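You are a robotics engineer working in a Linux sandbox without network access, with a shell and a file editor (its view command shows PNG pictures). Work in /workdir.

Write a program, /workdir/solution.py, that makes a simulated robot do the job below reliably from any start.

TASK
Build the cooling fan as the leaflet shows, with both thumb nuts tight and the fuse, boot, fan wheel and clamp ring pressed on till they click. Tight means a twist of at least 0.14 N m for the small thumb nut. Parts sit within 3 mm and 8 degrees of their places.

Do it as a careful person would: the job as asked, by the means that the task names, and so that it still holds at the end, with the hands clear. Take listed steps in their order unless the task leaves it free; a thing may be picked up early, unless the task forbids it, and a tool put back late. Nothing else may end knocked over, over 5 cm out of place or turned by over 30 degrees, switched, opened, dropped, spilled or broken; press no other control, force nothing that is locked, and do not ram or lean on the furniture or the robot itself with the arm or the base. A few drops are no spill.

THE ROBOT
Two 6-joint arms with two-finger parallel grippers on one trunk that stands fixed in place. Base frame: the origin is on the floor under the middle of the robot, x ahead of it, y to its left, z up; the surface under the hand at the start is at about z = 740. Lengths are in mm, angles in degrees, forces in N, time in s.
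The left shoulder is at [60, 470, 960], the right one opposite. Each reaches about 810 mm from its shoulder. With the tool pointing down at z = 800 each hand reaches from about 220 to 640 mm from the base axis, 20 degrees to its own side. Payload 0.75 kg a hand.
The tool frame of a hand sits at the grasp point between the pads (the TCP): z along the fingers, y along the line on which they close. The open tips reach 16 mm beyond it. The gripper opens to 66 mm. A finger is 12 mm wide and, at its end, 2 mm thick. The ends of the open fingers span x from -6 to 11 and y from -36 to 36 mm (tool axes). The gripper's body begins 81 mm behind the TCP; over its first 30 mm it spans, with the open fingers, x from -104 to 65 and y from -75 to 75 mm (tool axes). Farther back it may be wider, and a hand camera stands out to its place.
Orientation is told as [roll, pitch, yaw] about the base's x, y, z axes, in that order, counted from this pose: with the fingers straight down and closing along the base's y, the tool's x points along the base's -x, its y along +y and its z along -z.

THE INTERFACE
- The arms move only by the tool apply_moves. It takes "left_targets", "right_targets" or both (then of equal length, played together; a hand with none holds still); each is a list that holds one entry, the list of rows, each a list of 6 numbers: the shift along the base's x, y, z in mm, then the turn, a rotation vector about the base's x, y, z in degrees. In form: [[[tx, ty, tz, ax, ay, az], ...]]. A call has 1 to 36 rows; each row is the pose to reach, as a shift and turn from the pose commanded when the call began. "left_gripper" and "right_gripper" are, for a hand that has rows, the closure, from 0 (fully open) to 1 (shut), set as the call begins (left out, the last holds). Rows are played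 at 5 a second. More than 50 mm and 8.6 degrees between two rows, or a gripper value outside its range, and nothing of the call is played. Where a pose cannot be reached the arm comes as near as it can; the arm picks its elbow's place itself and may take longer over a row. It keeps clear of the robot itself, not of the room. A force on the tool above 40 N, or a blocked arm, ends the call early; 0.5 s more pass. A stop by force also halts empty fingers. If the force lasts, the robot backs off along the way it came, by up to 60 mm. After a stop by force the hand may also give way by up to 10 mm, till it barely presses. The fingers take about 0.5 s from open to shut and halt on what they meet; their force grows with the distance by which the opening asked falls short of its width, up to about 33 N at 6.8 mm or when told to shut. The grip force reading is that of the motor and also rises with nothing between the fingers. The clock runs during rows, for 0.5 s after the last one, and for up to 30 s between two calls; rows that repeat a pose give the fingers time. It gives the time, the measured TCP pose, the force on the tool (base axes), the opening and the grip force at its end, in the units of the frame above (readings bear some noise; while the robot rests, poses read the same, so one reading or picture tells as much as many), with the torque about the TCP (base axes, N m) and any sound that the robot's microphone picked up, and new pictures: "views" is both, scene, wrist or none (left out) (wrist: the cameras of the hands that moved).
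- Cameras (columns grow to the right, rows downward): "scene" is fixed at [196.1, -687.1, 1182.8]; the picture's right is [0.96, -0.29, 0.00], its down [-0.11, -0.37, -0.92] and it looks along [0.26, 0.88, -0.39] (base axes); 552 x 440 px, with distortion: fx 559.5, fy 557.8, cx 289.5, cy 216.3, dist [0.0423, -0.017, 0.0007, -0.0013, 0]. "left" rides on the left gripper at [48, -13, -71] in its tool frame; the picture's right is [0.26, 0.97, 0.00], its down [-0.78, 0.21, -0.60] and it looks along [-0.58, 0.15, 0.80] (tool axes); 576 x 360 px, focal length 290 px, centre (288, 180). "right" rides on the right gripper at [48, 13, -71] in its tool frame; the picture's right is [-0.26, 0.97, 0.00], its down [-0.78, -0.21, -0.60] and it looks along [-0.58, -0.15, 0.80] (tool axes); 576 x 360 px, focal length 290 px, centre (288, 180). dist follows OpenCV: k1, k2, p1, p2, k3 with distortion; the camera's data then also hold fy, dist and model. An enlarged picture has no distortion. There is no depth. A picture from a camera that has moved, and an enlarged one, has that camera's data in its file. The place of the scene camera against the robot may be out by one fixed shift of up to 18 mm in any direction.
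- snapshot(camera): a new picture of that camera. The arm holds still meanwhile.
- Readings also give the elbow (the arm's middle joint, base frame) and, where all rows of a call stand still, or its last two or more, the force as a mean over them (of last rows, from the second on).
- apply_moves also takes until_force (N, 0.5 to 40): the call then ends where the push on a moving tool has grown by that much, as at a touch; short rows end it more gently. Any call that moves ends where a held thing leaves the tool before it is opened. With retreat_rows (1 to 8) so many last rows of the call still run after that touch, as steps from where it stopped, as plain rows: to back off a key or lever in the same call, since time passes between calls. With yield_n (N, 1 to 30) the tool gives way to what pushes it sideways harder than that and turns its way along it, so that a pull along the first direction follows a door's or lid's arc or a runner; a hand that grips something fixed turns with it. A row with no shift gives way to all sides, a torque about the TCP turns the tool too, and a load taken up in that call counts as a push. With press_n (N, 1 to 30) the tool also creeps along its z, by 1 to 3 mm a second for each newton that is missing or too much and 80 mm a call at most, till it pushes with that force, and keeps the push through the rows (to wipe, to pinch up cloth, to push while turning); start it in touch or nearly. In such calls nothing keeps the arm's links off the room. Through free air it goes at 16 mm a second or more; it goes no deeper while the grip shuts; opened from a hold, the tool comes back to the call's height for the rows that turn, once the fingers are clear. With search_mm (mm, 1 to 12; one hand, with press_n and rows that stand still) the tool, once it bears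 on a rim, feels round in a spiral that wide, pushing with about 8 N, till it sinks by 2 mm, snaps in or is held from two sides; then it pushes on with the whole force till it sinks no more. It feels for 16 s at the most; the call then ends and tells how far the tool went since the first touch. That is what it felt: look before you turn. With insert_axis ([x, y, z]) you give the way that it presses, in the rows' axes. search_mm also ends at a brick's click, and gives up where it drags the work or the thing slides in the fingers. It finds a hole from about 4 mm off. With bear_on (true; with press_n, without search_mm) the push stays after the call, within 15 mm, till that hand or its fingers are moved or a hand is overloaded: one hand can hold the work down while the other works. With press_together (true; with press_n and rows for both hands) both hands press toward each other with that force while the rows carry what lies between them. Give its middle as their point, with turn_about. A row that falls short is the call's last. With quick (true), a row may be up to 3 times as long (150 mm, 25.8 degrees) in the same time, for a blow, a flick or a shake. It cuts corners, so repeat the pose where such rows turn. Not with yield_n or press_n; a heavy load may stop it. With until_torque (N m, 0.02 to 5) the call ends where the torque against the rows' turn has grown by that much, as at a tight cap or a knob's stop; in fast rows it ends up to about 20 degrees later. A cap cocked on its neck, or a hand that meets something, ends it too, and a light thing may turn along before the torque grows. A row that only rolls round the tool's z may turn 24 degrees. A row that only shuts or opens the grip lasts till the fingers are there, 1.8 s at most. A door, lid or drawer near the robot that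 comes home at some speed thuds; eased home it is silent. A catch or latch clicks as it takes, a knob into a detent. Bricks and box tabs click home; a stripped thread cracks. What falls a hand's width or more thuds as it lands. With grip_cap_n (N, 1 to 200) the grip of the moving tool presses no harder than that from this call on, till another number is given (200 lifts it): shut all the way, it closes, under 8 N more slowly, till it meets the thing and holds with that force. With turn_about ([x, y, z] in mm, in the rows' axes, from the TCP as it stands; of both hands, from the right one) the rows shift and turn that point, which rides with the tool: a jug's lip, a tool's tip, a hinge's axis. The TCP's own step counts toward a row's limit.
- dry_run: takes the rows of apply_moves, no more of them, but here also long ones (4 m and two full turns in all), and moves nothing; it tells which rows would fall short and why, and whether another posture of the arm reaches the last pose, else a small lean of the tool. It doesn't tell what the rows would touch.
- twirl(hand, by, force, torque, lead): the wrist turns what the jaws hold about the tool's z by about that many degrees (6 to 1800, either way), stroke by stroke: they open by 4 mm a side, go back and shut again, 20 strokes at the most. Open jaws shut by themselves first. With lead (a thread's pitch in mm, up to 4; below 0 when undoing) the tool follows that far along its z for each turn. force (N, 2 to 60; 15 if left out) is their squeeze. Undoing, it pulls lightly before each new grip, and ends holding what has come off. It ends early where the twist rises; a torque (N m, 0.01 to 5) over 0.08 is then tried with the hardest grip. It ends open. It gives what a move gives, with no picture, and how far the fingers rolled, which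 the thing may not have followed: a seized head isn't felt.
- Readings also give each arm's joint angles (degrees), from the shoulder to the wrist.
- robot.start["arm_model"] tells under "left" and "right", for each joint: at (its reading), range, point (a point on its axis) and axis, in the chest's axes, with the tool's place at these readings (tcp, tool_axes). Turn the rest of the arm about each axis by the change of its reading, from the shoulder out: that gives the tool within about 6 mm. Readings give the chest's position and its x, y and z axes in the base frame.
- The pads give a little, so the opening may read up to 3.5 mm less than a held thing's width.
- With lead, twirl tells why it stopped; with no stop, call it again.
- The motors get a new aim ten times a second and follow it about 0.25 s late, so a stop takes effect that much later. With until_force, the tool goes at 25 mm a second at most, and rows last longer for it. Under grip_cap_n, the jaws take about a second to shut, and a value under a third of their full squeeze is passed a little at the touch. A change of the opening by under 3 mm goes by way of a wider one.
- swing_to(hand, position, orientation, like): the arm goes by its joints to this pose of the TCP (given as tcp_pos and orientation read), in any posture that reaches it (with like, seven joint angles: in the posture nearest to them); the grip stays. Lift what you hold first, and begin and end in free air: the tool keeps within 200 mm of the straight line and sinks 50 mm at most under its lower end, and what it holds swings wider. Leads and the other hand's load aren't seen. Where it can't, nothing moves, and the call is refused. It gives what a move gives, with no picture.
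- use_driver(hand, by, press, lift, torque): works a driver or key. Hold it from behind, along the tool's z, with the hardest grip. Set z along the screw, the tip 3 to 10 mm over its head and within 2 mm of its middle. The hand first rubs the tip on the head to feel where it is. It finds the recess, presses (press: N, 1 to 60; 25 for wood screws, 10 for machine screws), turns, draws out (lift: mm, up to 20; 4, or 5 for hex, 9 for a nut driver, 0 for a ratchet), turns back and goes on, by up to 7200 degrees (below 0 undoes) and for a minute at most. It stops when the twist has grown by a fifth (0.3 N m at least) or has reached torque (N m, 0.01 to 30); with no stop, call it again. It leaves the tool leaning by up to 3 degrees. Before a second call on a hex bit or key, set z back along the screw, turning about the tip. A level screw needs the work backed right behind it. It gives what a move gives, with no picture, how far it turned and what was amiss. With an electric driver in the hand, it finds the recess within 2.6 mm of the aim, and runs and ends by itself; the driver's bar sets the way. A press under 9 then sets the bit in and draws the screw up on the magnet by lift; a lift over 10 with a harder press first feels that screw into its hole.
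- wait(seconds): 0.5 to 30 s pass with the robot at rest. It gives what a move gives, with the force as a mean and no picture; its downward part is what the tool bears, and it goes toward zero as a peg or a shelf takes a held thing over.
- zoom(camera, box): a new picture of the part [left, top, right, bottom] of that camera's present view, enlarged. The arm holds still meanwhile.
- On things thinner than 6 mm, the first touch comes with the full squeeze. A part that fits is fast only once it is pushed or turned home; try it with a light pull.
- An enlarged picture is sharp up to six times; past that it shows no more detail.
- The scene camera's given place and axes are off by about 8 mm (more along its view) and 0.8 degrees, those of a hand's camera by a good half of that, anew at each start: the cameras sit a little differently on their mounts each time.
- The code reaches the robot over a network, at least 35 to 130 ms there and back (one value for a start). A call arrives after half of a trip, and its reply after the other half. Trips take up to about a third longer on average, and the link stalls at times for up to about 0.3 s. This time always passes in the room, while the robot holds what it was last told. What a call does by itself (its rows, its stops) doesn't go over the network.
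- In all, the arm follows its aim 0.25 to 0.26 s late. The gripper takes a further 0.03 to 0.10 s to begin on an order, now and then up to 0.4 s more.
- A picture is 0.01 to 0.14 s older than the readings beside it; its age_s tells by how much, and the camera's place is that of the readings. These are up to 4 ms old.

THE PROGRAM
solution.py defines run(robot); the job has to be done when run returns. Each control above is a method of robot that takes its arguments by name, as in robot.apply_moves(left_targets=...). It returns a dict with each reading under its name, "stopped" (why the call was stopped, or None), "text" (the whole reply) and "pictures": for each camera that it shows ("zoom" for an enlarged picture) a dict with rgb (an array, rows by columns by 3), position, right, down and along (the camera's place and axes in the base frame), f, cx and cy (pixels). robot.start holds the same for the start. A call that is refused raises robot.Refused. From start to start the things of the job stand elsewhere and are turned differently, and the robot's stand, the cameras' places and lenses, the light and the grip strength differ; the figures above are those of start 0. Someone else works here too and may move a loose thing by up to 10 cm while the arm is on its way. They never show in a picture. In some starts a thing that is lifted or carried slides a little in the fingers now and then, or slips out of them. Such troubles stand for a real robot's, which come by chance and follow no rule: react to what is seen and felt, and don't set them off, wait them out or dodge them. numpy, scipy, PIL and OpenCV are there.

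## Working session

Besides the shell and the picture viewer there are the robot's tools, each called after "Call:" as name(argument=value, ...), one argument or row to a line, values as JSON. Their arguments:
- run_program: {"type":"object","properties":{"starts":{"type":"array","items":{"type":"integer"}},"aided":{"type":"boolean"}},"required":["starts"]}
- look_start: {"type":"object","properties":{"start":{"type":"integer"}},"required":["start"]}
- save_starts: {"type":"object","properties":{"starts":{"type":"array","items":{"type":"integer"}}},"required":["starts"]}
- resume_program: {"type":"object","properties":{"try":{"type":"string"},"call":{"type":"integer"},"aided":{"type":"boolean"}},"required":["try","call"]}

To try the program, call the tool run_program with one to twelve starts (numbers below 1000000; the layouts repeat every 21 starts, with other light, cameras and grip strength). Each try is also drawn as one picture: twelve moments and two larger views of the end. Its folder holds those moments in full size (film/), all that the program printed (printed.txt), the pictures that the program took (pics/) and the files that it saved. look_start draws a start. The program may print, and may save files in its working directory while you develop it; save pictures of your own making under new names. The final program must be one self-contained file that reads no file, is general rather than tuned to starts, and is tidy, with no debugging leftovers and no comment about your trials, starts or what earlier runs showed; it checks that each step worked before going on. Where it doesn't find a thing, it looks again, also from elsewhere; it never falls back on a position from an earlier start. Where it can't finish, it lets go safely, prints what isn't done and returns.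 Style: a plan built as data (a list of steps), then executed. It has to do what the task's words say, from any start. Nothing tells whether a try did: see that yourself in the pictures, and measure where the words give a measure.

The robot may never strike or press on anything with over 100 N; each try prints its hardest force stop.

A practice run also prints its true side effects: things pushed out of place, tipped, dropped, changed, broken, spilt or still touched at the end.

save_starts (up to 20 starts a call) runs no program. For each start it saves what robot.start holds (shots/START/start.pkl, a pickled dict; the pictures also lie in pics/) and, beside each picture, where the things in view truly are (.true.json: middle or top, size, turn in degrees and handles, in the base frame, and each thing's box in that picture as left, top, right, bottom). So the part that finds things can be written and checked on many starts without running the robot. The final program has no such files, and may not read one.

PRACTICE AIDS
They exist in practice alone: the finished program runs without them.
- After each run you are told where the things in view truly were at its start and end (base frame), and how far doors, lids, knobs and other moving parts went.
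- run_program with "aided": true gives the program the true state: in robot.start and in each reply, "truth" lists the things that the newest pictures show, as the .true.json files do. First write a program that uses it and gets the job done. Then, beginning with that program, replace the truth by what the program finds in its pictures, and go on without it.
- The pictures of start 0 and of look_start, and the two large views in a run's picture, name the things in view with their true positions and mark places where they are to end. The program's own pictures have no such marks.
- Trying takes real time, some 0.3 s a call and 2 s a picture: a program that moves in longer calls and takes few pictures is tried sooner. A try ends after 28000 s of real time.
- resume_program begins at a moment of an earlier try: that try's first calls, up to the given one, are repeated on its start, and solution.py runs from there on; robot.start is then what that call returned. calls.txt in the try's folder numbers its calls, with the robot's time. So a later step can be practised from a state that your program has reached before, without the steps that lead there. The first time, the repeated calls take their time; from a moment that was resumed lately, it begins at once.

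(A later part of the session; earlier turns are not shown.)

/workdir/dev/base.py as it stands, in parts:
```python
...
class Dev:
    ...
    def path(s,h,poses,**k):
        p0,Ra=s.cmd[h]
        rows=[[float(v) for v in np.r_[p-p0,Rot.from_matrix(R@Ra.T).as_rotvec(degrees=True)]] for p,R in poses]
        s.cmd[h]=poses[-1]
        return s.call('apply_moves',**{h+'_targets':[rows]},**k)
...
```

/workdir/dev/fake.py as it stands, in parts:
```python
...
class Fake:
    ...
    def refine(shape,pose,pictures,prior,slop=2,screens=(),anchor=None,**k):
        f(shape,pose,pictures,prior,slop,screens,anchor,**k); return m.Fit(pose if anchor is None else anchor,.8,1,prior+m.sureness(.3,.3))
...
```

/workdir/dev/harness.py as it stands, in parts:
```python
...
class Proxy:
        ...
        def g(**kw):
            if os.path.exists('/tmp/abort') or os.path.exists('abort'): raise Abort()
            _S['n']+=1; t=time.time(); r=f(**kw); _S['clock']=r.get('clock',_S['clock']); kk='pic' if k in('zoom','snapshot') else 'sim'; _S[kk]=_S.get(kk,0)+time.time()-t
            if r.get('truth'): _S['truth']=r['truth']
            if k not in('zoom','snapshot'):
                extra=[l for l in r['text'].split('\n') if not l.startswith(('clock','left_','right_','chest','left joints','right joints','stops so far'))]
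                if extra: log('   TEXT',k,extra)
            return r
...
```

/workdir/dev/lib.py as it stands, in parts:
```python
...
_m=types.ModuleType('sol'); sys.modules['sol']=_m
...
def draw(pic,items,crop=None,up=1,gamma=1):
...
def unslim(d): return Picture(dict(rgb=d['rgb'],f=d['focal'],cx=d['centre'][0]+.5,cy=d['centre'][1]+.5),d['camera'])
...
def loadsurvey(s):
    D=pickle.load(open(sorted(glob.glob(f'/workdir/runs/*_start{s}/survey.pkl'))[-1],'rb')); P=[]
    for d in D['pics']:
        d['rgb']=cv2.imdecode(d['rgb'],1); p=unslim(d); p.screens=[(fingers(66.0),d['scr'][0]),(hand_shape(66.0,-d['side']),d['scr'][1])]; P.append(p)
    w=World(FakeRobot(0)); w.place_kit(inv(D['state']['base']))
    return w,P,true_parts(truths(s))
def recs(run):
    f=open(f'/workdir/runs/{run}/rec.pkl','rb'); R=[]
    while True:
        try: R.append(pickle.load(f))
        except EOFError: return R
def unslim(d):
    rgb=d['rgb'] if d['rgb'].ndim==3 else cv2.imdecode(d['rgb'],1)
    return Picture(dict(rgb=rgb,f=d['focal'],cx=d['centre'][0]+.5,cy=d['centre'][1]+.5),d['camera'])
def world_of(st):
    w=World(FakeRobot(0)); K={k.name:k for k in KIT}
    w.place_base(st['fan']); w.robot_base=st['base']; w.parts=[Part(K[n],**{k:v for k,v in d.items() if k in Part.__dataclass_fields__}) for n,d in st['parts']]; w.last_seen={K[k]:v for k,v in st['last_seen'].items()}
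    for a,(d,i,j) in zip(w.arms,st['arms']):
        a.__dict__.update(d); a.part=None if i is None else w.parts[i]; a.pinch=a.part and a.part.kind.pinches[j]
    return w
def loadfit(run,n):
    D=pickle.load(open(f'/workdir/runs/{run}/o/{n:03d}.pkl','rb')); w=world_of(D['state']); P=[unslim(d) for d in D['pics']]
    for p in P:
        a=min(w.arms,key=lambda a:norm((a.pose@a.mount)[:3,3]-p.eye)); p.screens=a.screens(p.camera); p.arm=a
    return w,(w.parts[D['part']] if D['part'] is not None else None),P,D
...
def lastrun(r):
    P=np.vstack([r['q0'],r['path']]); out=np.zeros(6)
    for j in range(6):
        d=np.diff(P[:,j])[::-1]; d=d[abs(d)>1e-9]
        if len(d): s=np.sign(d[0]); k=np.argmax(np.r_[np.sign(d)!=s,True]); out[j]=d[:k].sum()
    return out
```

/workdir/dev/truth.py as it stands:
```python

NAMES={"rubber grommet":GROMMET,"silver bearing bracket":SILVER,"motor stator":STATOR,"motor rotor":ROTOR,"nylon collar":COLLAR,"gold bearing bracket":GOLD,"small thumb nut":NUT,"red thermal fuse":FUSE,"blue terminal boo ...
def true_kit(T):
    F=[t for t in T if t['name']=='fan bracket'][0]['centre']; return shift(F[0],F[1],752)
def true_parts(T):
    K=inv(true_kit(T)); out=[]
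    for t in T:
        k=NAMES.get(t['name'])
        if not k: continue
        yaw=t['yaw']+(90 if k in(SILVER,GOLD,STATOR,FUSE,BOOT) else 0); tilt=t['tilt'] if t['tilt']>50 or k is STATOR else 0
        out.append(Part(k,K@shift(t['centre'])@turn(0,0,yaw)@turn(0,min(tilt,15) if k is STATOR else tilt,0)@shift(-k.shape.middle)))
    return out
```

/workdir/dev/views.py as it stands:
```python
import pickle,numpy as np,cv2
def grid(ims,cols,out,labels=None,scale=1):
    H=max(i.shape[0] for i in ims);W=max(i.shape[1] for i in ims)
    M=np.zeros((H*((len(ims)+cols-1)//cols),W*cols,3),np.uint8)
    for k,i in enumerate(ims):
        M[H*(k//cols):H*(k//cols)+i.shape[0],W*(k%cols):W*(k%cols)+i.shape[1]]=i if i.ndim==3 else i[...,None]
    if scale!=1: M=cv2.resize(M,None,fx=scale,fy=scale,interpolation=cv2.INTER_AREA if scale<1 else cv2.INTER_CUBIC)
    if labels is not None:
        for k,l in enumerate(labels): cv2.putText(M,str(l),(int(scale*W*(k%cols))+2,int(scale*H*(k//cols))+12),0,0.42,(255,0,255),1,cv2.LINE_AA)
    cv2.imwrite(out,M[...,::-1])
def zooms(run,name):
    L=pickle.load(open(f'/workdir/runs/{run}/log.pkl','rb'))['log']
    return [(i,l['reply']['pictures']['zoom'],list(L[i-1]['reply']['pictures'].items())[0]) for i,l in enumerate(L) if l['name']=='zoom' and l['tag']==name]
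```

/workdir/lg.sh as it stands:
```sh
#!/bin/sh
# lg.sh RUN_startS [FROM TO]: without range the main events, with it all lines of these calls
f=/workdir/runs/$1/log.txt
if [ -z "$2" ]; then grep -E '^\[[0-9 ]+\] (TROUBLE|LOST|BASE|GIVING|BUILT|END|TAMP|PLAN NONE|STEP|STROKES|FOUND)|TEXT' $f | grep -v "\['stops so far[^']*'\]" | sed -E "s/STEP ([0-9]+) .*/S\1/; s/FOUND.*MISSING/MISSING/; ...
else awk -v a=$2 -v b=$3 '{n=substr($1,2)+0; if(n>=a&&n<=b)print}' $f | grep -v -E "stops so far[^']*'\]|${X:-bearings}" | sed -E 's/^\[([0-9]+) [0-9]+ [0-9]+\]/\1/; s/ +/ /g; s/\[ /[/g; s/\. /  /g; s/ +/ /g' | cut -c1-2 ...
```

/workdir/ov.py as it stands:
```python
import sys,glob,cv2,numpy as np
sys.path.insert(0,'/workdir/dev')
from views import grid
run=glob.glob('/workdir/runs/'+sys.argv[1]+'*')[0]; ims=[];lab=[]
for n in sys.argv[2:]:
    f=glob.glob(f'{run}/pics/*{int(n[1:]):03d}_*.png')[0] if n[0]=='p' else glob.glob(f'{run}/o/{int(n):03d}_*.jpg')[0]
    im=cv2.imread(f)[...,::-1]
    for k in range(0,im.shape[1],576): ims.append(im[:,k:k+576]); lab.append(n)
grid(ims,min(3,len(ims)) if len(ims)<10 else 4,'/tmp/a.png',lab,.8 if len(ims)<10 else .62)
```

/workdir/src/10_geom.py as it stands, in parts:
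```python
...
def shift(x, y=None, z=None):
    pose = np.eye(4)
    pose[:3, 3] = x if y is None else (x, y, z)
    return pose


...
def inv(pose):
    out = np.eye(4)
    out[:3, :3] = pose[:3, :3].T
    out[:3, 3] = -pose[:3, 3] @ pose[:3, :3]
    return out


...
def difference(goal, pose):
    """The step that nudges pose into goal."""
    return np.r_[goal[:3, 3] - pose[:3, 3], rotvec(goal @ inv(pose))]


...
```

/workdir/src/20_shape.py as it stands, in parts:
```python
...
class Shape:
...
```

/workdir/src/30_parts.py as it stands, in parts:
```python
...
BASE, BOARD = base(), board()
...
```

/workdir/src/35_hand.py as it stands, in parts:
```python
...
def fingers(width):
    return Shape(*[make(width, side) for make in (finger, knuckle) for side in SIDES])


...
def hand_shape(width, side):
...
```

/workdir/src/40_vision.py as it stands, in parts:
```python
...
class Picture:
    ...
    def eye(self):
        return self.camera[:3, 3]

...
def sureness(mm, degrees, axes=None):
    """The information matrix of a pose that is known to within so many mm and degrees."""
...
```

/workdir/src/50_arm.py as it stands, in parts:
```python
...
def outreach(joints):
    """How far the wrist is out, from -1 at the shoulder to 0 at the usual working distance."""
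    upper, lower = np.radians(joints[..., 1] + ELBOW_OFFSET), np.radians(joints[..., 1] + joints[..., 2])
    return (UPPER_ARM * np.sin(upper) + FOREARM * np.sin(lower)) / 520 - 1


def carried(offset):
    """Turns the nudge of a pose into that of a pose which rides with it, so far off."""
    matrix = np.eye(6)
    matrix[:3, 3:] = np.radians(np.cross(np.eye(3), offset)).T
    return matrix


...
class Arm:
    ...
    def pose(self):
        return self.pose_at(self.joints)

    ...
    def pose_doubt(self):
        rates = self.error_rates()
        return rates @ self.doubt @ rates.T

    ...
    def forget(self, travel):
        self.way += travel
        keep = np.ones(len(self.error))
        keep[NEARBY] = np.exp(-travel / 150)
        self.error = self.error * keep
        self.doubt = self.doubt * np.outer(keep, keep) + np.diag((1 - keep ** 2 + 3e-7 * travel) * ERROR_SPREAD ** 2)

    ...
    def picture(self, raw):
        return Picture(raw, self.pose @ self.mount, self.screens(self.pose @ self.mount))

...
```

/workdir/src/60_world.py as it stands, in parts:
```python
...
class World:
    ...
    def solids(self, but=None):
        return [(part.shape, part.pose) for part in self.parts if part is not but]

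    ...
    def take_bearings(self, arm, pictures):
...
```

```bash
cd /workdir; X=xxx N=60 ./lg.sh 034_start4 158 205; X=xxx N=32 ./lg.sh 034_start4 289 326
```

```text
158 CHECKPOINT 1
158 PLAN grommet [-53 127 38.] T2 left (0, 0, 6.5) az -11 lean 10 -> [-12 32 18.] T0 az -44 lean 12 [-41 49 65 -1 53 8.] 0.0 0.1s
159 travel left [-41 43 60 -1 64 8.] True
160 travel right [41 25 94 33 37 -58.] True
165 bearings left 0.72 [0.3 -1.09 -0.67 -0 0.01 0.13]
165 bearings right 0.53 [-3.04 0.02 2.47 -0.76 0.02 -0.71]
165 refit o004 grommet sc 0.76 sh 0.87 gr -2.5 [-13.6 31.3 101.6] tilt 1 [-0.3 -0.7] yaw -43.4 moved [-0.9 0.5 1 0.7 -0.3 0 ] TRUE d[-3 1 3.] T2 z[99 110.]
166 edge [-12.4 32.5 96.5] [1.2 -0.5 0 ] p0 F [-2 2 2] 14.8
167 edge [-10.4 31.4 93.4] [0.9 -0.7 0.5] p0 F [1 0 2] 14.8
168 edge [-13.5 32.8 89.6] [1.3 -0.2 0.2] p0 F [0 0 1] 14.8
171 bearings left 0.79 [0.56 -0.21 -0.29 -0.03 0.06 -0.23]
171 bearings right 0.51 [-0.19 -0.59 -0.37 0.07 0.06 -0.07]
171 refit o005 grommet sc 0.72 sh 0.87 gr -3.7 [-13.1 32.4 88.9] tilt 1 [0.2 -0.7] yaw -42.2 moved [0.1 -0.1 -0.1 -0.5 0.3 0 ] TRUE d[-2 0 2.] T2 z[87 98.]
172 edge [-12.5 33.4 85.2] [1.1 0.2 -0 ] p0 F [-8 7 2] 14.8
173 edge [-11.7 32.5 85.3] [0.7 0.1 0.2] p0 F [-2 1 8] 14.8
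174 edge [-11.8 32.3 85.3] [0.6 0.1 0 ] p0 F [-4 3 7] 14.8
175 edge [-11.7 32.1 85.2] [0.6 0.1 -0 ] p0 F [-5 4 9] 14.8
176 edge [-11.4 30.5 84.3] [0.1 -0.1 0.2] p2 F [0 0 13] 14.8
177 edge [-11 30.4 83.7] [0 -0.3 0.1] p0 F [1 -2 10] 14.6
178 edge [-11.1 30.2 83 ] [0.1 -0.4 0 ] p1 F [2 -2 12] 14.6
179 glide [-10.4 29.5 111.1] miss [1.5 -0.4 -0.3 0.1 -0.1 -0.1] F [0 -0 -4.]
183 bearings left 0.74 [-0.29 0.28 0.26 0.05 -0.08 0.12]
183 bearings right 0.49 [-0.09 -0.22 -0.21 0.02 0.01 0 ]
183 refit o006 grommet sc 0.68 sh 0.86 gr -1.4 [-11.6 31.9 93.2] tilt 19 [11.2 -14.7] yaw -41.6 moved [-1.9 2.2 0.8 14.8 12 0.2] TRUE d[-3 1 2.] T18 z[88 104.]
184 edge [-11.4 38 92.6] [8.7 7.5 1.1] p0 F [8 -7 -3] 14.6
185 edge [-13.3 35.2 90.7] [4.7 3.8 0.8] p0 F [7 -6 -2] 14.6
186 edge [-12.8 33.6 90.5] [2.6 1.7 0.4] p0 F [8 -6 -4] 14.6
187 edge [-13.1 32.8 88.3] [1.3 0.7 0.4] p0 F [8 -6 -2] 14.6
188 edge [-13.2 33.4 85.2] [1.1 0.1 0.4] p0 F [6 -6 -2] 14.6
189 edge [-12.5 32.3 85.8] [0.5 -0.2 0.1] p0 F [5 -5 -1] 14.6
190 edge [-12.3 32 86 ] [-0.4 -0.9 0.2] p0 F [6 -6 3] 14.6
191 edge [-12.4 32 85.4] [-1.1 -1.8 0.2] p0 F [2 0 10] 14.6
192 edge [-14.4 33.4 78.7] [-0.1 -1.1 0.5] p2 F [-2 1 2] 14.6
193 edge [-13.9 33.5 77.8] [0.3 -1 0.2] p0 F [-5 3 2] 14.6
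197 bearings left 0.70 [0.11 0.34 -0.3 0.11 0.14 -0 ]
197 bearings right 0.53 [-0.22 -0.28 -0.16 0.03 0.02 -0.03]
197 refit o007 grommet sc 0.72 sh 0.86 gr 4.2 [-14.2 34.1 77.6] tilt 2 [-1.5 -1.5] yaw -39.4 moved [-0.5 0.4 0.3 1.1 -0.7 0 ] TRUE d[-2 1 2.] T1 z[76 86.]
198 glide [-15.5 35.8 110.2] miss [1.4 3.5 1.5 -0.1 -0.4 0.5] F [2 -3 -3.]
201 bearings left 0.70 [-0.04 0.15 0.59 0.04 0.18 -0.06]
201 bearings right 0.53 [-0.02 -0.08 -0.05 0.01 0.01 -0.02]
201 refit o008 grommet sc 0.72 sh 0.85 gr 4.4 [-12.4 37.5 93.5] tilt 4 [-2.8 -2.1] yaw -38.6 moved [0.3 -0.1 -0.1 0.6 -1.2 -0 ] TRUE d[-3 1 1.] T2 z[91 102.]
202 edge [-11.3 33.4 90.4] [1.1 -1.1 0.9] p0 F [-6 4 0] 14.6
203 edge [-11.5 32.6 87.1] [0.5 -0.5 0.7] p0 F [-6 5 1] 14.6
204 edge [-11.2 32.6 87.1] [0.4 -0.2 0.2] p0 F [-6 5 2] 14.6
205 edge [-11.4 32.1 87.1] [0.1 0 0.1] p0 F [-2 3 1] 14.6
289 travel left [-44 41 64 10 61 -45.] True
290 travel right [30 51 47 33 78 -82.] True
295 bearings left 0.73 [0.06 -0.62 -0.43 0.18 -0.19 0.17]
295 bearings right 0.67 [4.4 0.62 -0.78 -0 0.76 0.33]
295 refit o017 grommet sc 0.75 sh 0.89 gr -7.8 [-12.4 34.1 104.6] tilt 2 [-0.7 1.8] yaw 0.9 moved [-0 -0.1 0 -1.7 -0.4 -0 ] TRUE d[-0 0 -0.] T2 z[104 115.]
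296 edge [-11.4 31.9 99.7] [-2.1 -0.7 -0.4] p0 F [0 0 2] 14.9
297 edge [-14 33.3 89.9] [-1.5 0.2 -0.4] p0 F [-6 7 -1] 14.9
300 bearings left 0.76 [0.16 -0.02 0.33 -0.08 0.03 0.04]
300 bearings right 0.63 [0.08 0.01 0.06 -0.04 -0.04 -0.01]
300 refit o018 grommet sc 0.75 sh 0.89 gr -5.8 [-13.8 33.2 90 ] tilt 1 [0.5 1.1] yaw 1.3 moved [-0 0 0.1 0.3 0.1 -0 ] TRUE d[-1 0 -0.] T1 z[90 100.]
301 edge [-10.6 30.2 89.5] [-2 -0.5 -0.3] p0 F [2 -2 2] 14.9
302 edge [-12.5 32.5 83.4] [-1.1 0.2 -0.7] p0 F [-4 2 2] 14.9
303 edge [-12 31.6 81.8] [-1.1 -0 -0.3] p0 F [-3 1 3] 14.8
304 edge [-11.9 31.6 81.4] [-1.1 0.1 -0.3] p0 F [-2 1 4] 14.8
305 edge [-12.5 32.2 76.5] [-0.8 0.4 -0.3] p0 F [-3 4 1] 14.8
309 bearings left 0.70 [0.12 -0.08 -0.08 0.04 -0.02 -0 ]
309 bearings right 0.62 [-0.52 -0.14 -0.04 0.01 -0.09 -0.16]
309 refit o019 grommet sc 0.72 sh 0.87 gr -5.7 [-12 32.1 75.8] tilt 1 [0.5 0.6] yaw 0.5 moved [0.3 0 -0.3 0 0.1 -0 ] TRUE d[0 0 -0.] T1 z[76 86.]
310 edge [-11.6 31.2 72.7] [-0.7 0.3 -0.1] p0 F [-3 2 8] 14.8
311 edge [-11.7 31.6 64.7] [-0.4 0.5 -0.2] p0 F [-3 3 3] 14.8
312 edge [-12.1 32.4 53.3] [-0 0.9 -0.2] p0 F [-5 4 1] 14.8
313 edge [-11.4 31.4 47.6] [-0 0.8 -0.2] p0 F [-4 3 4] 14.8
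314 edge [-12.2 31.7 38.1] [-0.7 0.3 -0.4] p0 F [1 -2 1] 14.8
315 edge [-11.7 31.3 29.9] [-1 0.1 -0.4] p0 F [2 -2 3] 14.8
316 edge [-11.6 31 22.6] [-1 0.1 -0.4] p0 F [-1 1 4] 14.8
317 edge [-11.4 31.4 21.1] [-1 0.1 -0.4] p0 F [2 0 3] 14.8
318 edge [-11.7 31.8 18.4] [-1 0.1 -0.5] p0 F [-1 1 1] 14.8
320 grip 21.8 -> 21.8 0.0 moved [0.5 -0.3 -0.7 0.1 0.1 0.1]
321 glide [-17 33.2 78.2] miss [-1.5 -1.2 -3.8 0.1 0.6 -0.2] F [4 -2 -3.]
322 CHECKPOINT 1
326 bearings left 0.71 [0.19 0.4 0.21 0.03 0.11 -0.08]
326 bearings right 0.71 [0.28 0.15 -0.03 -0.01 0.03 0.07]
```

```bash
cd /workdir; grep -E "^16[0-5] " runs/034_start4/calls.txt | tr '\n' ';'; python ov.py 034_start4 5 p164 18 p294
```

```text
160 143.4 s apply_moves;161 144.4 s wait;162 144.5 s snapshot;163 144.6 s zoom;164 144.7 s snapshot;165 144.8 s zoom;Traceback (most recent call last):
  File "/workdir/ov.py", line 6, in <module>
    f=glob.glob(f'{run}/pics/*{int(n[1:]):03d}_*.png')[0] if n[0]=='p' else glob.glob(f'{run}/o/{int(n):03d}_*.jpg')[0]
      ~~~~~~~~~~~~~~~~~~~~~~~~~~~~~~~~~~~~~~~~~~~~~~~~^^^
IndexError: list index out of range
```

View /tmp/a.png

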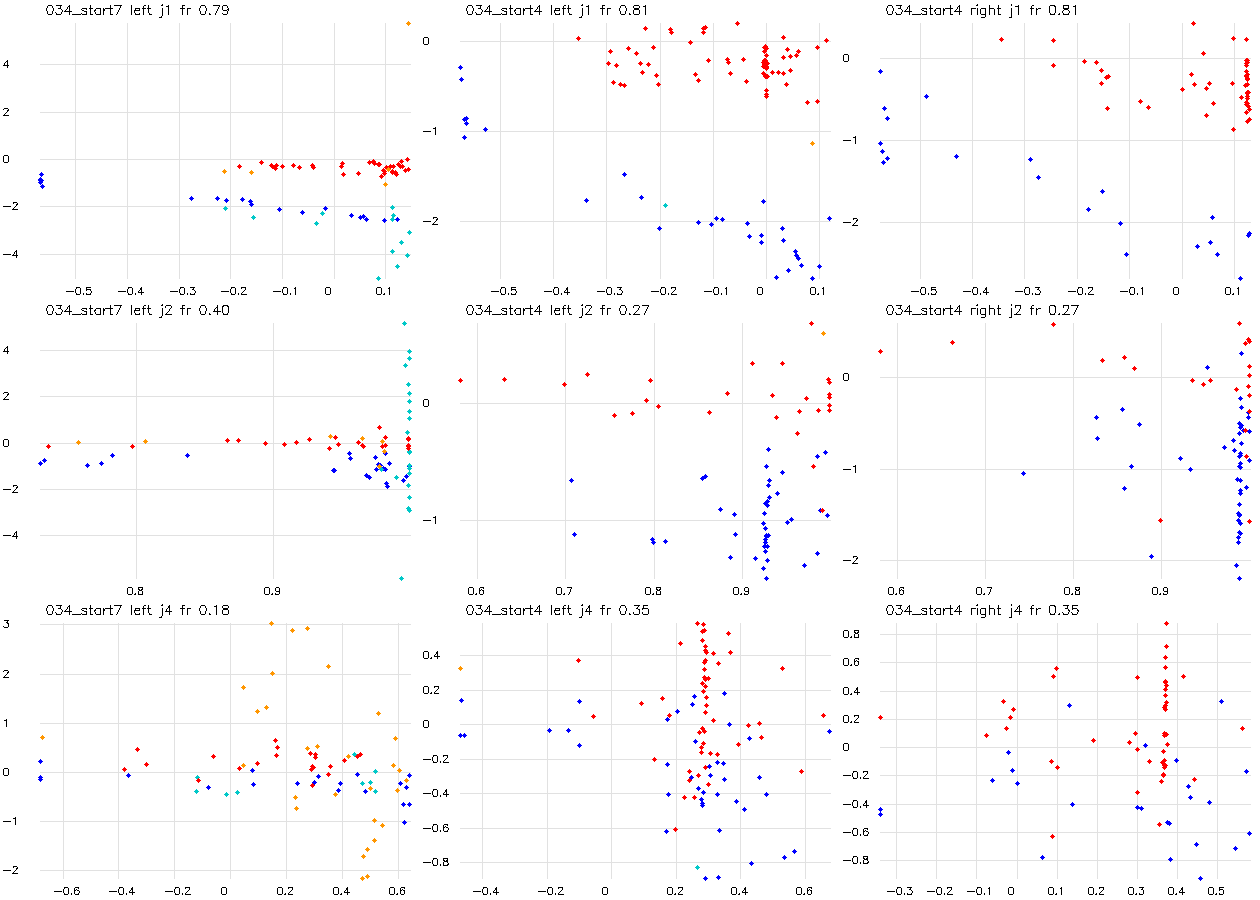

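```bash
cd /workdir; ls runs/034_start4/pics | wc -l; ls runs/034_start4/pics | grep png | sed -n '1p;20p;40p;$p' | tr '\n' ' '; python ov.py 034_start4 4 5 18 && echo ok
```

```text
760
000_left.png 055_zoom.png 083_zoom.png 995_zoom.png ok
```

View /tmp/a.png

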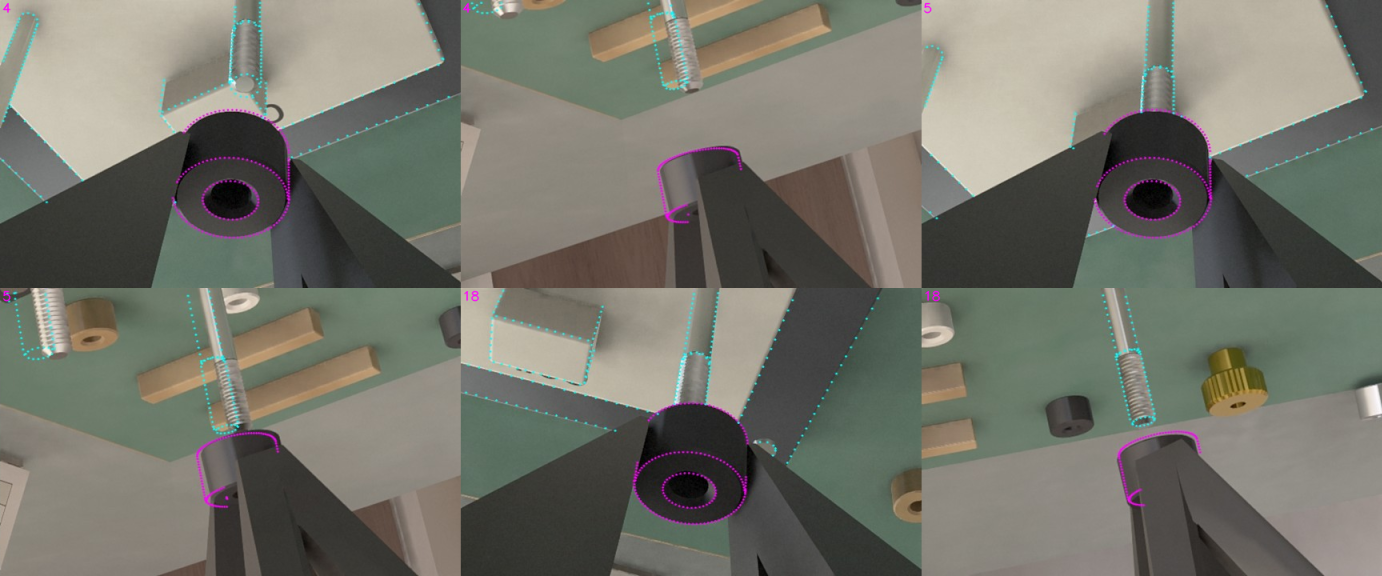

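```bash
cd /workdir; ls runs/034_start4/pics | grep -E '^(15|16|17).*png' | tr '\n' ' '; grep -c -E "zoom|snapshot" runs/034_start4/calls.txt; grep -h "bearings" runs/034_start*/log.txt | awk '{print $6}' | sort | cut -c1-3 | uniq -c | tr '\n' ' '; grep -h bearings runs/034_start4/log.txt | head -16 | cut -c1-90
```

```text
150_zoom.png 151_zoom.png 152_zoom.png 153_zoom.png 158_left.png 159_zoom.png 163_zoom.png 174_left.png 175_zoom.png 377
      6 0.4      39 0.5      83 0.6     131 0.7      22 0.8      32 Non [12 15 12]   bearings left 0.74 [ 4.28  1.17 -1.82 -0.09 -0.53  2.4 ]
[12 15 13]   bearings left 0.67 [4.2  1.12 0.01 0.4  0.53 0.41]
[12 15 13]   bearings left 0.68 [ 0.84 -1.26 -0.94 -0.14  0.41 -0.16]
[27 34 25]   bearings right 0.67 [ 3.17 -6.54  6.4   2.99  1.57 -1.09]
[27 34 25]   bearings right 0.63 [ 3.78  0.72 -4.54 -0.55  0.18 -0.23]
[27 34 25]   bearings right 0.71 [ 1.25 -0.14  0.77  0.03  0.08 -0.06]
[38 50 35]   bearings right 0.59 [ 2.86 -0.07  1.31 -0.35 -0.01 -0.05]
[51 56 41]   bearings right 0.65 [ 1.09  0.34  0.82 -0.11  0.01  0.  ]
[64 61 47]   bearings right 0.63 [ 0.04 -0.19 -0.24  0.31  0.09 -0.2 ]
[77 67 53]   bearings right 0.60 [ 0.69 -1.58 -0.37  0.41 -0.16  0.12]
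[90 72 59]   bearings left 0.70 [ 1.51  0.95 -0.52  0.32 -0.17 -0.05]
[103 77 65]   bearings left 0.68 [-0.05  0.12  1.2   0.    0.15  0.08]
[116 82 72]   bearings left 0.66 [-0.23 -2.43  0.41 -0.08  0.02  0.36]
[129 87 78]   bearings left 0.65 [ 2.04  0.26  1.24 -0.    0.14 -0.06]
[143 123 141]   bearings left 0.74 [ 0.28 -0.18 -1.    0.17  0.28  0.14]
[146 126 143]   bearings left None [0. 0. 0. 0. 0. 0.]
```

```bash
cd /workdir/dev; cat >> lib.py <<'EOF'
def rawpic(run,call):
    d=f'/workdir/runs/{run}'; C=[int(l.split()[0]) for l in open(d+'/calls.txt') if l.split()[-1] in('zoom','snapshot')]
    F=sorted((f for f in glob.glob(d+'/pics/*.png') if int(os.path.basename(f).split('_')[0])>0),key=lambda f:int(os.path.basename(f).split('_')[0]))
    f=F[C.index(call)-len(C)]; J=json.load(open(f[:-4]+'.json')); J['rgb']=cv2.imread(f)[...,::-1]; return J
def ckpt(run,call):
    t=float([l for l in open(f'/workdir/runs/{run}/calls.txt') if l.split()[0]==str(call)][0].split()[1])
    for f in sorted(glob.glob('/workdir/ckpt/*.pkl'),key=lambda f:abs(float(os.path.basename(f).split('_')[0])-t)):
        st,tag,n=pickle.load(open(f,'rb'))
        if n==call: return world_of(st)
EOF
python - <<'EOF'
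from lib import *
import lib
w,p,P,D=loadfit('034_start4',4); w0=ckpt('034_start4',158); a=w.arms[1]; a.error,a.doubt=w0.arms[1].error,w0.arms[1].doubt; a.forget(300)
print({k:v for k,v in rawpic('034_start4',165).items() if k!='rgb'})
pics=[a.picture(rawpic('034_start4',c)) for c in (164,165)]
print(np.sqrt(np.diag(a.pose_doubt())))
f=lib._m.refine
def rf(*x,**k):
    r=f(*x,**k); print(len(x[2]),'slop',x[4],'%.2f'%r.score,difference(r.pose@shift(-12,32,85),shift(-12,32,85))); return r
lib._m.refine=rf
ims=[draw(pics[0],[(w.bench,np.eye(4),(0,255,255))],up=2)]
w.take_bearings(a,pics)
ims.append(draw(pics[0],[(w.bench,np.eye(4),(0,255,255))],up=2))
cv2.imwrite('/tmp/a.png',np.vstack([im[:520] for im in ims])[...,::-1])
EOF
```

```text
{'position': [388.3, -142.4, 916.0], 'right': [-0.8916, 0.4277, 0.1484], 'down': [0.2866, 0.2794, 0.9164], 'along': [0.3505, 0.8597, -0.3717], 'f': 1737.2, 'cx': 270.0, 'cy': 42.0, 'age_s': 0.036}
[0.96 1.08 0.87 0.24 0.24 0.27]
2 slop 2.4116540481285225 0.57 [-1.29 -1.25  1.6   0.7   0.01  0.59]
```

View /tmp/a.png

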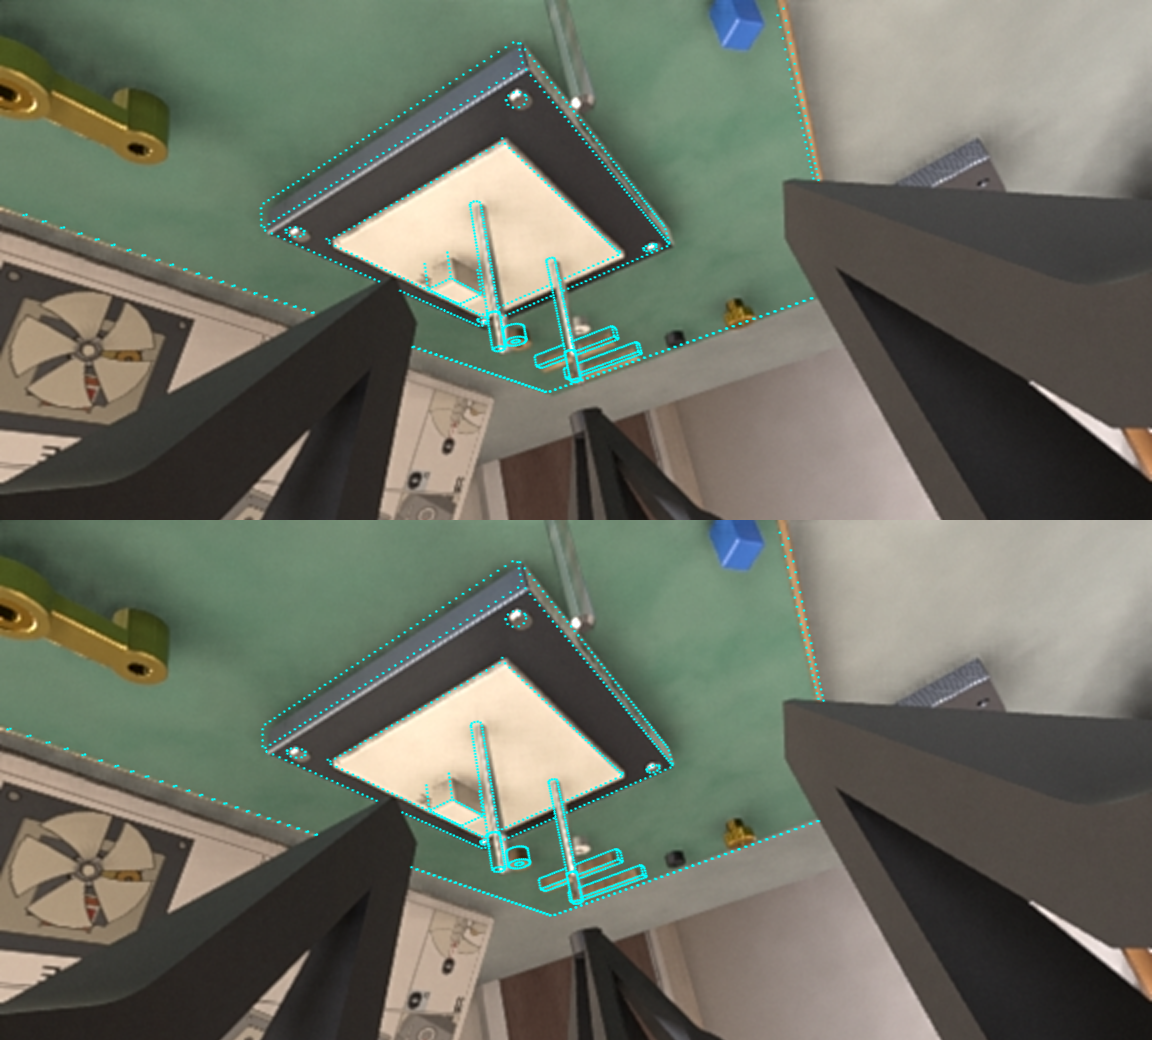

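```bash
cd /workdir/dev; export OMP_NUM_THREADS=1; cat >> lib.py <<'EOF'
def survey(run,n=None):
    D=pickle.load(open(sorted(glob.glob(f'/workdir/runs/{run}/survey{n or "*"}.pkl'),key=os.path.getmtime)[0],'rb')); P=[]; w=world_of(D['state'])
    for d in D['pics']:
        p=unslim(d); side=1 if (inv(d['scr'][0])@d['camera'])[1,3]<0 else -1; p.screens=[(fingers(66.0),d['scr'][0]),(hand_shape(66.0,-side),d['scr'][1])]; P.append(p)
    return w,P
EOF
python - <<'EOF'
from lib import *
for name,(w,P) in (('4',survey('034_start4')),('7',survey('034_start7')),('43',loadsurvey(43)[:2]),('47',loadsurvey(47)[:2])):
    core=Shape(*BOARD.pieces[:2],*BASE.pieces)
    for p in P:
        f=refine(core,np.eye(4),[p],sureness(5,1),2); p.camera=inv(f.pose)@p.camera
    out=name
    for i,sh in enumerate([BASE,Shape(*BOARD.pieces[:2])]+[Shape(x) for x in BOARD.pieces[2:]]):
        f=refine(sh,np.eye(4),P,sureness(3,.001),1.5,[(BASE,np.eye(4))] if i else ()); out+=' | %d %s %.2f'%(i,f.pose[:3,3].round(1),f.score)
    print(out)
w,p,P,D=loadfit('034_start4',4); w0=ckpt('034_start4',158); a=w.arms[1]; a.error,a.doubt=w0.arms[1].error,w0.arms[1].doubt; a.forget(300)
pics=[a.picture(rawpic('034_start4',c)) for c in (164,165)]; S=shift(-12,32,85); before=a.pose; tk=carried(-before[:3,3])
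I=np.linalg.inv(tk@(a.pose_doubt()+np.linalg.inv(sureness(0.2, 0.05)))@tk.T)
for sh,nm in ((w.bench,'bench'),(BASE,'base')):
  for sl in (2.4,5):
    f=refine(sh,np.eye(4),pics[:1],I,sl,w.solids()); g=refine(sh,f.pose,pics,I,.8,w.solids(),np.eye(4)); print(nm,sl,'%.2f'%f.score,difference(f.pose@S,S),'%.2f'%g.score,difference(g.pose@S,S))
EOF
```

```text
4 | 0 [0.1 0.  0.1] 0.72 | 1 [-0.  -0.  -0.2] 0.70 | 2 [ 0.2 -0.1  0.3] 0.61 | 3 [0.3 0.3 0.2] 0.57 | 4 [-0.  -0.3  0.6] 0.80 | 5 [-1.   0.   0.5] 0.34
7 | 0 [0. 0. 0.] 0.70 | 1 [-0.  -0.  -0.1] 0.60 | 2 [-0.  -0.5  0.4] 0.62 | 3 [0.3 0.1 0.1] 0.54 | 4 [-0.1 -0.2  0.7] 0.63 | 5 [-0.7  0.7  0. ] 0.62
43 | 0 [0.1 0.  0.1] 0.72 | 1 [-0.1 -0.  -0.1] 0.67 | 2 [-0.6 -0.1  0.5] 0.21 | 3 [-0.2 -0.4  0.2] 0.54 | 4 [-0.1 -0.1  0.5] 0.56 | 5 [-0.5  0.6  0.1] 0.66
47 | 0 [ 0.  -0.   0.1] 0.74 | 1 [-0.   0.  -0.1] 0.67 | 2 [-0.3 -0.3  0.5] 0.18 | 3 [ 0.8  1.6 -1.2] 0.16 | 4 [-0.2 -0.1  0.5] 0.82 | 5 [1.5 0.1 0.2] 0.22
bench 2.4 0.68 [-1.35  2.26  1.22  0.43 -0.09  0.29] 0.67 [-2.17  1.88  1.74  0.27 -0.48  0.5 ]
bench 5 0.71 [-2.15  1.79  1.76  0.23 -0.51  0.39] 0.67 [-2.16  1.89  1.73  0.27 -0.48  0.5 ]
base 2.4 0.69 [-2.01  1.67  1.89  0.16 -0.31  0.29] 0.68 [-2.22  1.71  1.86  0.35 -0.44  0.36]
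base 5 0.69 [-2.01  1.67  1.89  0.16 -0.31  0.29] 0.68 [-2.21  1.71  1.86  0.35 -0.44  0.36]
```

```bash
cd /workdir; grep -h "refit.*rotor" runs/034_start4/log.txt | tail -2 | cut -c1-190; N=36 ./lg.sh 034_start4 598 632; N=44 ./lg.sh 034_start4 655 699
```

```text
[568 515 544]  refit o048 rotor sc 0.72 sh 0.75 gr -2.7 [-12.7   1.2  39. ] tilt 1 [-0.8 -0.2] yaw -50.5 moved [-0.3  0.4  0.2  0.3  0.2  0. ] TRUE d[-0.  0.  0.] T1 z[ 39. 121.]
[577 522 555]  refit o049 rotor sc 0.76 sh 0.78 gr -1.6 [-11.5   0.2  30.2] tilt 1 [-0.5  0.2] yaw -54.9 moved [ 0.5  0.2  0.7 -0.2 -0.5 -0. ] TRUE d[0. 0. 0.] T1 z[ 30. 112.]
598 travel left [-43 43 56 1 64 4.] True
599 travel right [35 31 70 21 68 -60.] True
604 refit o053 collar sc 0.78 sh 0.78 gr 4.5 [-13.4 -3.8 128.2] tilt 1 [-1 -0.6] yaw -44.8 moved [1.1 -0.6 -1.1 0.8 -1.1 0 ] TRUE d[-0 0 0.] T3 z[127 136.]
605 edge [-10 1.8 122.1] [0.3 -0.3 0.1] p0 F [1 -1 3] 11.6
606 edge [-11 0.5 120.2] [-0.1 -0.1 -0.3] p0 F [2 -2 3] 11.6
607 edge [-12.1 -0.6 118.9] [-0.5 0.2 -0.2] p0 F [2 -2 2] 11.6
608 edge [-12.7 0.6 116.5] [-0.2 0.3 -0.2] p0 F [-6 6 0] 11.6
611 refit o054 collar sc 0.75 sh 0.79 gr 4.3 [-12.5 0.7 116.4] tilt 0 [0 -0.3] yaw -45.0 moved [0.1 0 0 0.3 -0.4 -0 ] TRUE d[1 -0 0.] T3 z[115 125.]
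612 edge [-11.9 -0.2 113.1] [-0 -0.3 0 ] p0 F [4 -2 2] 11.6
613 edge [-11.8 -0.2 111.5] [-0.1 -0.3 0 ] p0 F [3 -2 3] 11.6
614 edge [-11.8 -0.2 111.2] [-0.1 -0.3 0 ] p0 F [3 -2 1] 11.6
615 edge [-12.9 0.4 106.6] [-0.1 -0.1 0 ] p0 F [-3 3 1] 11.6
616 edge [-13.4 0.4 104.4] [0.1 0.1 0 ] p0 F [-2 2 2] 11.6
619 refit o055 collar sc 0.76 sh 0.77 gr 3.8 [-13.7 0.6 103.4] tilt 1 [1.1 0.7] yaw -45.0 moved [-0.4 0.1 0.3 -1 1 0 ] TRUE d[0 -0 0.] T3 z[102 112.]
620 edge [-10.3 -0.5 97.9] [-1.1 -0.5 -0.3] p0 F [1 -1 3] 11.6
621 edge [-10.1 0.8 90.3] [-0.5 -0.4 -0.3] p0 F [1 -1 2] 11.6
622 edge [-12 1.9 75.9] [0.2 0.4 -0.3] p0 F [-5 5 1] 11.6
623 edge [-10.6 -0.3 70.9] [-0.6 -0.5 -0.3] p0 F [2 -2 2] 11.6
624 edge [-12.5 -0.2 61.7] [-0.4 0.2 -0.1] p0 F [-1 2 2] 11.6
626 grip 18.6 -> 18.6 0.1 moved [-0 0.7 -0.5 0.2 -0.1 0.1]
627 glide [-17.4 4.4 122.2] miss [-0.8 1 -1.8 0.3 0.2 0 ] F [2 -2 -3.]
628 CHECKPOINT 6
632 refit o056 collar sc 0.76 sh 0.91 gr 2.4 [-12.2 0.5 56.4] tilt 3 [2.1 -2.5] yaw -44.8 moved [-0.2 0.5 0 2.5 2.2 0 ] TRUE d[0 0 -1.] T0 z[56 65.]
632 check_seat -> 0.38338656606114796
632 STEP 7 put the gold bracket on
655 travel left [-63 9 112 39 36 -68.] True
660 refit o060 gold bracket sc 0.70 sh 0.87 gr 3.7 [-14.2 7.4 124.2] tilt 1 [0.9 -0.3] yaw 0.0 moved [0.5 2.8 -1.6 -0.5 1.3 0.1] TRUE d[0 0 1.] T0 z[123 145.]
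661 edge [-12.7 -2.4 115.7] [-0.8 1.8 0.5] p0 F [-6 -5 0] 17.8
662 edge [-8.7 -1.2 110.8] [-0.8 1 0.6] p0 F [2 2 0] 17.8
663 edge [-8.6 -2 109.7] [-0.9 0.8 0.5] p0 F [0 1 0] 17.8
664 edge [-9.3 -2.2 108.6] [-1.2 0.9 0.5] p0 F [-9 -10 -1] 17.8
667 refit o061 gold bracket sc 0.68 sh 0.86 gr 1.7 [-9.5 -2.4 108.2] tilt 1 [0.3 1.4] yaw 0.5 moved [-0.1 -1 0.1 -0.2 -0.7 -0.1] TRUE d[-0 -0 1.] T1 z[107 130.]
668 edge [-11.4 -0.2 107.2] [-0.9 0.9 0.6] p0 F [-10 -8 0] 17.8
669 edge [-11.3 1.1 108.1] [-0.4 1 0.7] p0 F [-10 -9 0] 17.8
670 edge [-11.8 -1.5 100.4] [-1.2 1.5 1 ] p0 F [-8 -8 0] 17.8
671 edge [-11.1 -1.3 100.4] [-1.2 1.4 0.9] p0 F [-8 -8 0] 17.8
672 edge [-10.3 -0.9 95.4] [-1.3 1.5 0.6] p0 F [-3 -2 0] 17.8
676 refit o062 gold bracket sc 0.61 sh 0.87 gr 2.8 [-9.2 -0.5 94.6] tilt 2 [-0.6 2 ] yaw 0.2 moved [0.9 0.5 -0.7 -0.6 -2.2 -0.5] TRUE d[1 1 0.] T2 z[94 116.]
677 edge [-9.4 0.9 94.5] [-1.4 -0.4 -0 ] p0 F [0 0 1] 17.8
678 edge [-12.5 -1 89.1] [-2 0.7 0.2] p0 F [-3 -2 1] 17.8
679 edge [-11.7 0.1 88.1] [-1.8 0.6 0.4] p0 F [2 1 1] 17.8
680 edge [-11.1 1 89.3] [-1.6 0.6 0.1] p0 F [-8 -7 -1] 17.8
681 edge [-12.1 0.3 86.8] [-1.7 0.7 0.4] p0 F [1 1 2] 17.8
682 edge [-11.5 -0.6 80 ] [-1.9 1.1 0.3] p0 F [-5 -5 0] 17.8
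683 edge [-10.3 0.6 80.6] [-1.6 0.8 0.3] p0 F [0 0 2] 17.8
684 edge [-11.6 -0.8 75.4] [-1.7 1.2 0.7] p0 F [3 4 1] 17.8
685 edge [-11.6 -0.3 72.4] [-1.6 1.4 0.7] p0 F [-8 -7 1] 17.8
686 edge [-11.5 0.5 71.9] [-1.5 1.3 0.8] p0 F [-2 -2 0] 17.8
687 edge [-11.8 0.3 65 ] [-1.6 1.8 0.9] p0 F [-9 -8 0] 17.8
688 edge [-11.7 0.2 64.6] [-1.7 1.9 1 ] p0 F [-4 -4 0] 17.8
689 edge [-11.6 1 61.6] [-1.7 2.1 1.2] p0 F [-4 -5 2] 17.8
690 edge [-11.5 1.1 61.5] [-1.7 2.2 1.6] p0 F [-13 -14 2] 17.6
691 edge [-11.5 0.3 56.5] [-1.7 2.2 1.6] p0 F [10 10 -1] 17.6
693 grip 24.6 -> 24.6 0.1 moved [0.2 -0 0.8 0.1 0.1 -0.1]
694 glide [-11.8 -21.3 127.7] miss [2.3 -2.3 -2.3 -0.2 0.2 -0 ] F [12 11 -3.]
695 CHECKPOINT 7
699 refit o063 gold bracket sc 0.70 sh 0.90 gr 2.1 [-11.9 0 56 ] tilt 0 [-0.2 0 ] yaw -0.3 moved [0.1 0 -0 -0 -0.2 -0.3] TRUE d[0 0 0.] T0 z[56 77.]
699 check_seat -> -0.010557322632188004
699 STEP 8 start a thumb nut on the left stud
```

```bash
cd /workdir/dev; export OMP_NUM_THREADS=1; python - <<'EOF'
from lib import *
for j in range(6):
  rows=[]
  for run in ('034_start7','034_start4','023_start0','023_start7'):
    for arm in ('left','right'):
      R=[r for r in recs(run) if r['arm']==arm and (run!='034_start7' or r['n']<340)]
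      D=[]
      for i,r in enumerate(R):
        d=lastrun(r)[j]; g=(r['q1']-r['q0'])[j]
        if r['part']=='stator' or np.any(np.array(r['strain'])!=0) or abs(r['F'][2])>5 or abs(d)<.15 or (len(r['path'])==1 and g*np.sign(d)<.15): continue
        q=r['q1']; D.append((i,np.sign(d),outreach(q),(r['o1']-q)[j],len(r['path'])==1,(q-r['path'][-1])[j]))
      D=np.array(D)
      if len(D)<25: continue
      A=np.c_[np.ones(len(D)),D[:,1],D[:,2],D[:,1]*D[:,2],D[:,4]*D[:,1]]; c=np.linalg.solve(A.T@A+np.diag([0,0,.05,.05,1]),A.T@D[:,3]); e=D[:,3]-A@c
      k=np.flatnonzero((np.diff(D[:,0])==1)&(D[1:,4]==1))
      rows.append((*c,e[D[:,4]==1].std(),np.sqrt(np.mean(D[D[:,4]==1,5]**2)),np.corrcoef(e[k],e[k+1])[0,1],R[-1]['fr'][j],len(D)))
  print('joint',j,'lag fric dlag dfric edgefric | sd model, rms now, autocorr, fr, n'); print(np.array(rows))
EOF
```

```text
joint 0 lag fric dlag dfric edgefric | sd model, rms now, autocorr, fr, n
[[ -0.01   0.07  -0.08  -0.35   0.08   0.13   0.09    nan   0.13  28.  ]
 [ -0.04   0.14  -0.11   0.12   0.02   0.1    0.14   0.49   0.15  98.  ]
 [  0.04   0.14   0.06   0.11   0.01   0.06   0.12  -0.23   0.08 111.  ]
 [  0.05   0.15  -0.12   0.09   0.11   0.05   0.13   1.     0.23  36.  ]
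 [ -0.01   0.08  -0.08  -0.02  -0.01   0.     0.01    nan   0.1   35.  ]]
joint 1 lag fric dlag dfric edgefric | sd model, rms now, autocorr, fr, n
[[ -1.33   0.94  -1.57   0.88   0.01   0.18   0.18   0.32   0.79  57.  ]
 [ -1.28   0.97  -1.5    0.96  -0.08   0.19   0.2    0.41   0.78 193.  ]
 [ -1.17   0.92  -1.39   0.83  -0.11   0.34   0.33   0.67   0.81 122.  ]
 [ -1.29   0.97  -1.19   0.68   0.02   0.14   0.15   0.44   0.73  77.  ]
 [ -1.33   1.03  -1.37   1.3   -0.01   0.2    0.16   0.49   0.79  83.  ]]
joint 2 lag fric dlag dfric edgefric | sd model, rms now, autocorr, fr, n
[[ -0.44   0.41  -0.3    0.24   0.01   0.37   0.38   0.6    0.4   43.  ]
 [ -0.5    0.4   -0.62   0.03   0.08   0.34   0.33   0.71   0.41 189.  ]
 [ -0.63   0.35  -1.01   0.14  -0.35   0.85   0.66   0.92   0.27 122.  ]
 [ -0.46   0.37   0.04   0.02   0.1    0.3    0.39   0.14   0.45  75.  ]
 [ -0.66   0.5   -1.43   1.29   0.01   0.39   0.42   0.13   0.45  70.  ]
 [ -0.6    0.56  -0.93   0.63  -0.04   0.55   0.58  -0.3    0.42  31.  ]]
joint 3 lag fric dlag dfric edgefric | sd model, rms now, autocorr, fr, n
[[ -0.09   0.16   0.1    0.17   0.1    0.25   0.29   0.14   0.15  50.  ]
 [ -0.01   0.14   0.1   -0.19  -0.     0.25   0.3   -0.02   0.15 192.  ]
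 [  0.1    0.24  -0.01   0.16   0.     0.22   0.25   0.37   0.26 129.  ]
 [ -0.06   0.16   0.19  -0.32  -0.     0.18   0.17   0.42   0.1   53.  ]
 [ -0.03   0.23   0.36   0.36  -0.03   0.26   0.28   0.33   0.11  66.  ]
 [  0.2    0.32  -0.11   0.21  -0.06   0.19   0.28   0.09   0.18  32.  ]]
joint 4 lag fric dlag dfric edgefric | sd model, rms now, autocorr, fr, n
[[ -0.03   0.21  -0.26   0.05   0.02   0.3    0.35   0.1    0.18  57.  ]
 [ -0.08   0.19   0.1   -0.02   0.07   0.3    0.31   0.33   0.22 231.  ]
 [  0.01   0.32   0.4    0.15   0.1    0.5    0.44   0.85   0.35 125.  ]
 [  0.     0.24  -0.4   -0.22   0.02   0.28   0.31   0.17   0.24 115.  ]
 [  0.1    0.09   0.03  -0.22   0.25   0.35   0.41   0.29   0.16 108.  ]
 [ -0.01   0.3    0.18   0.4   -0.06   0.36   0.35   0.46   0.23  33.  ]]
joint 5 lag fric dlag dfric edgefric | sd model, rms now, autocorr, fr, n
[[ -0.06   0.1   -0.43   0.18   0.03   0.21   0.27  -0.13   0.19  52.  ]
 [ -0.04   0.22  -0.1   -0.13  -0.13   0.25   0.33   0.2    0.16 196.  ]
 [ -0.05   0.16  -0.21  -0.18  -0.05   0.27   0.29   0.19   0.12 123.  ]
 [  0.05   0.17  -0.25   0.     0.04   0.17   0.33   0.21   0.43  67.  ]
 [ -0.05   0.2   -0.44   0.19  -0.15   0.21   0.28   0.44   0.12  77.  ]
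 [ -0.04   0.3    0.36   0.03  -0.04   0.25   0.4    0.55   0.12  34.  ]]
numpy/lib/_function_base_impl.py:571: RuntimeWarning: Mean of empty slice.
  avg = a.mean(axis, **keepdims_kw)
numpy/_core/_methods.py:136: RuntimeWarning: invalid value encountered in divide
  ret = um.true_divide(
numpy/lib/_function_base_impl.py:3057: RuntimeWarning: Degrees of freedom <= 0 for slice
  c = cov(x, y, rowvar, dtype=dtype)
numpy/lib/_function_base_impl.py:2914: RuntimeWarning: divide by zero encountered in divide
  c *= np.true_divide(1, fact)
numpy/lib/_function_base_impl.py:2914: RuntimeWarning: invalid value encountered in multiply
  c *= np.true_divide(1, fact)
```

```bash
cd /workdir; cp -r src /tmp/src_bak2; grep -n "slack\|friction\|USUAL_" src/*.py | grep -v "^src/50_arm\|20_shape\|slack=0" | cut -c1-160; cd dev; python - <<'EOF'
from lib import *
F=np.array([d['friction'] for f in glob.glob('/workdir/runs/*/survey.pkl') for d,*_ in pickle.load(open(f,'rb'))['state']['arms']]); print(F.mean(0),F.std(0),F[:,1].min(),F[:,1].max(),np.corrcoef(F[::2,1],F[1::2,1])[0,1])
EOF
sed -n '/^class Shape/,$p' ../src/20_shape.py | grep -A12 "def distance\|def summit"
```

```text
src/70_find.py:64:    arm.feel_friction()
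[0.13 0.79 0.39 0.19 0.26 0.17] [0.04 0.07 0.08 0.06 0.07 0.06] 0.6296860978085508 0.9409448346655324 -0.1979168461327708
    def distance(self, points):
        """Roughly how far points lie outside the solid."""
        best = np.full(points.shape[:-1], 1e3)
        for x, y, radius, bore, low, high, _ in self.tubes:
            r, z = np.hypot(points[..., 0] - x, points[..., 1] - y), points[..., 2]
            wall = np.maximum(r - radius, bore - r) if bore else r - radius
            best = np.minimum(best, np.maximum(wall, np.maximum(low - z, z - high)))
        for piece in self.hulls:
            sides = piece.planes[:, :3] @ points.reshape(-1, 3).T + piece.planes[:, 3:]
            best = np.minimum(best, sides.max(0).reshape(best.shape))
        return best

    def summit(self, points):
        """The height of the solid's top over or under some points."""
        best = np.full(len(points), -1e3)
        for x, y, radius, _, _, high, _ in self.tubes:
            best = np.where(np.hypot(points[:, 0] - x, points[:, 1] - y) < radius, np.maximum(best, high), best)
        for piece in self.hulls:
            sides, upward = piece.planes[:, :2] @ points[:, :2].T + piece.planes[:, 3:], piece.planes[:, 2:3]
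            top = (-sides / np.maximum(upward, 1e-6))[upward[:, 0] > 0.01].min(0)
            best = np.where((sides + upward * top).max(0) < 0.01, np.maximum(best, top), best)
        return best

    def hides(self, points, eye):
        """Which points the solid hides from the eye."""
```

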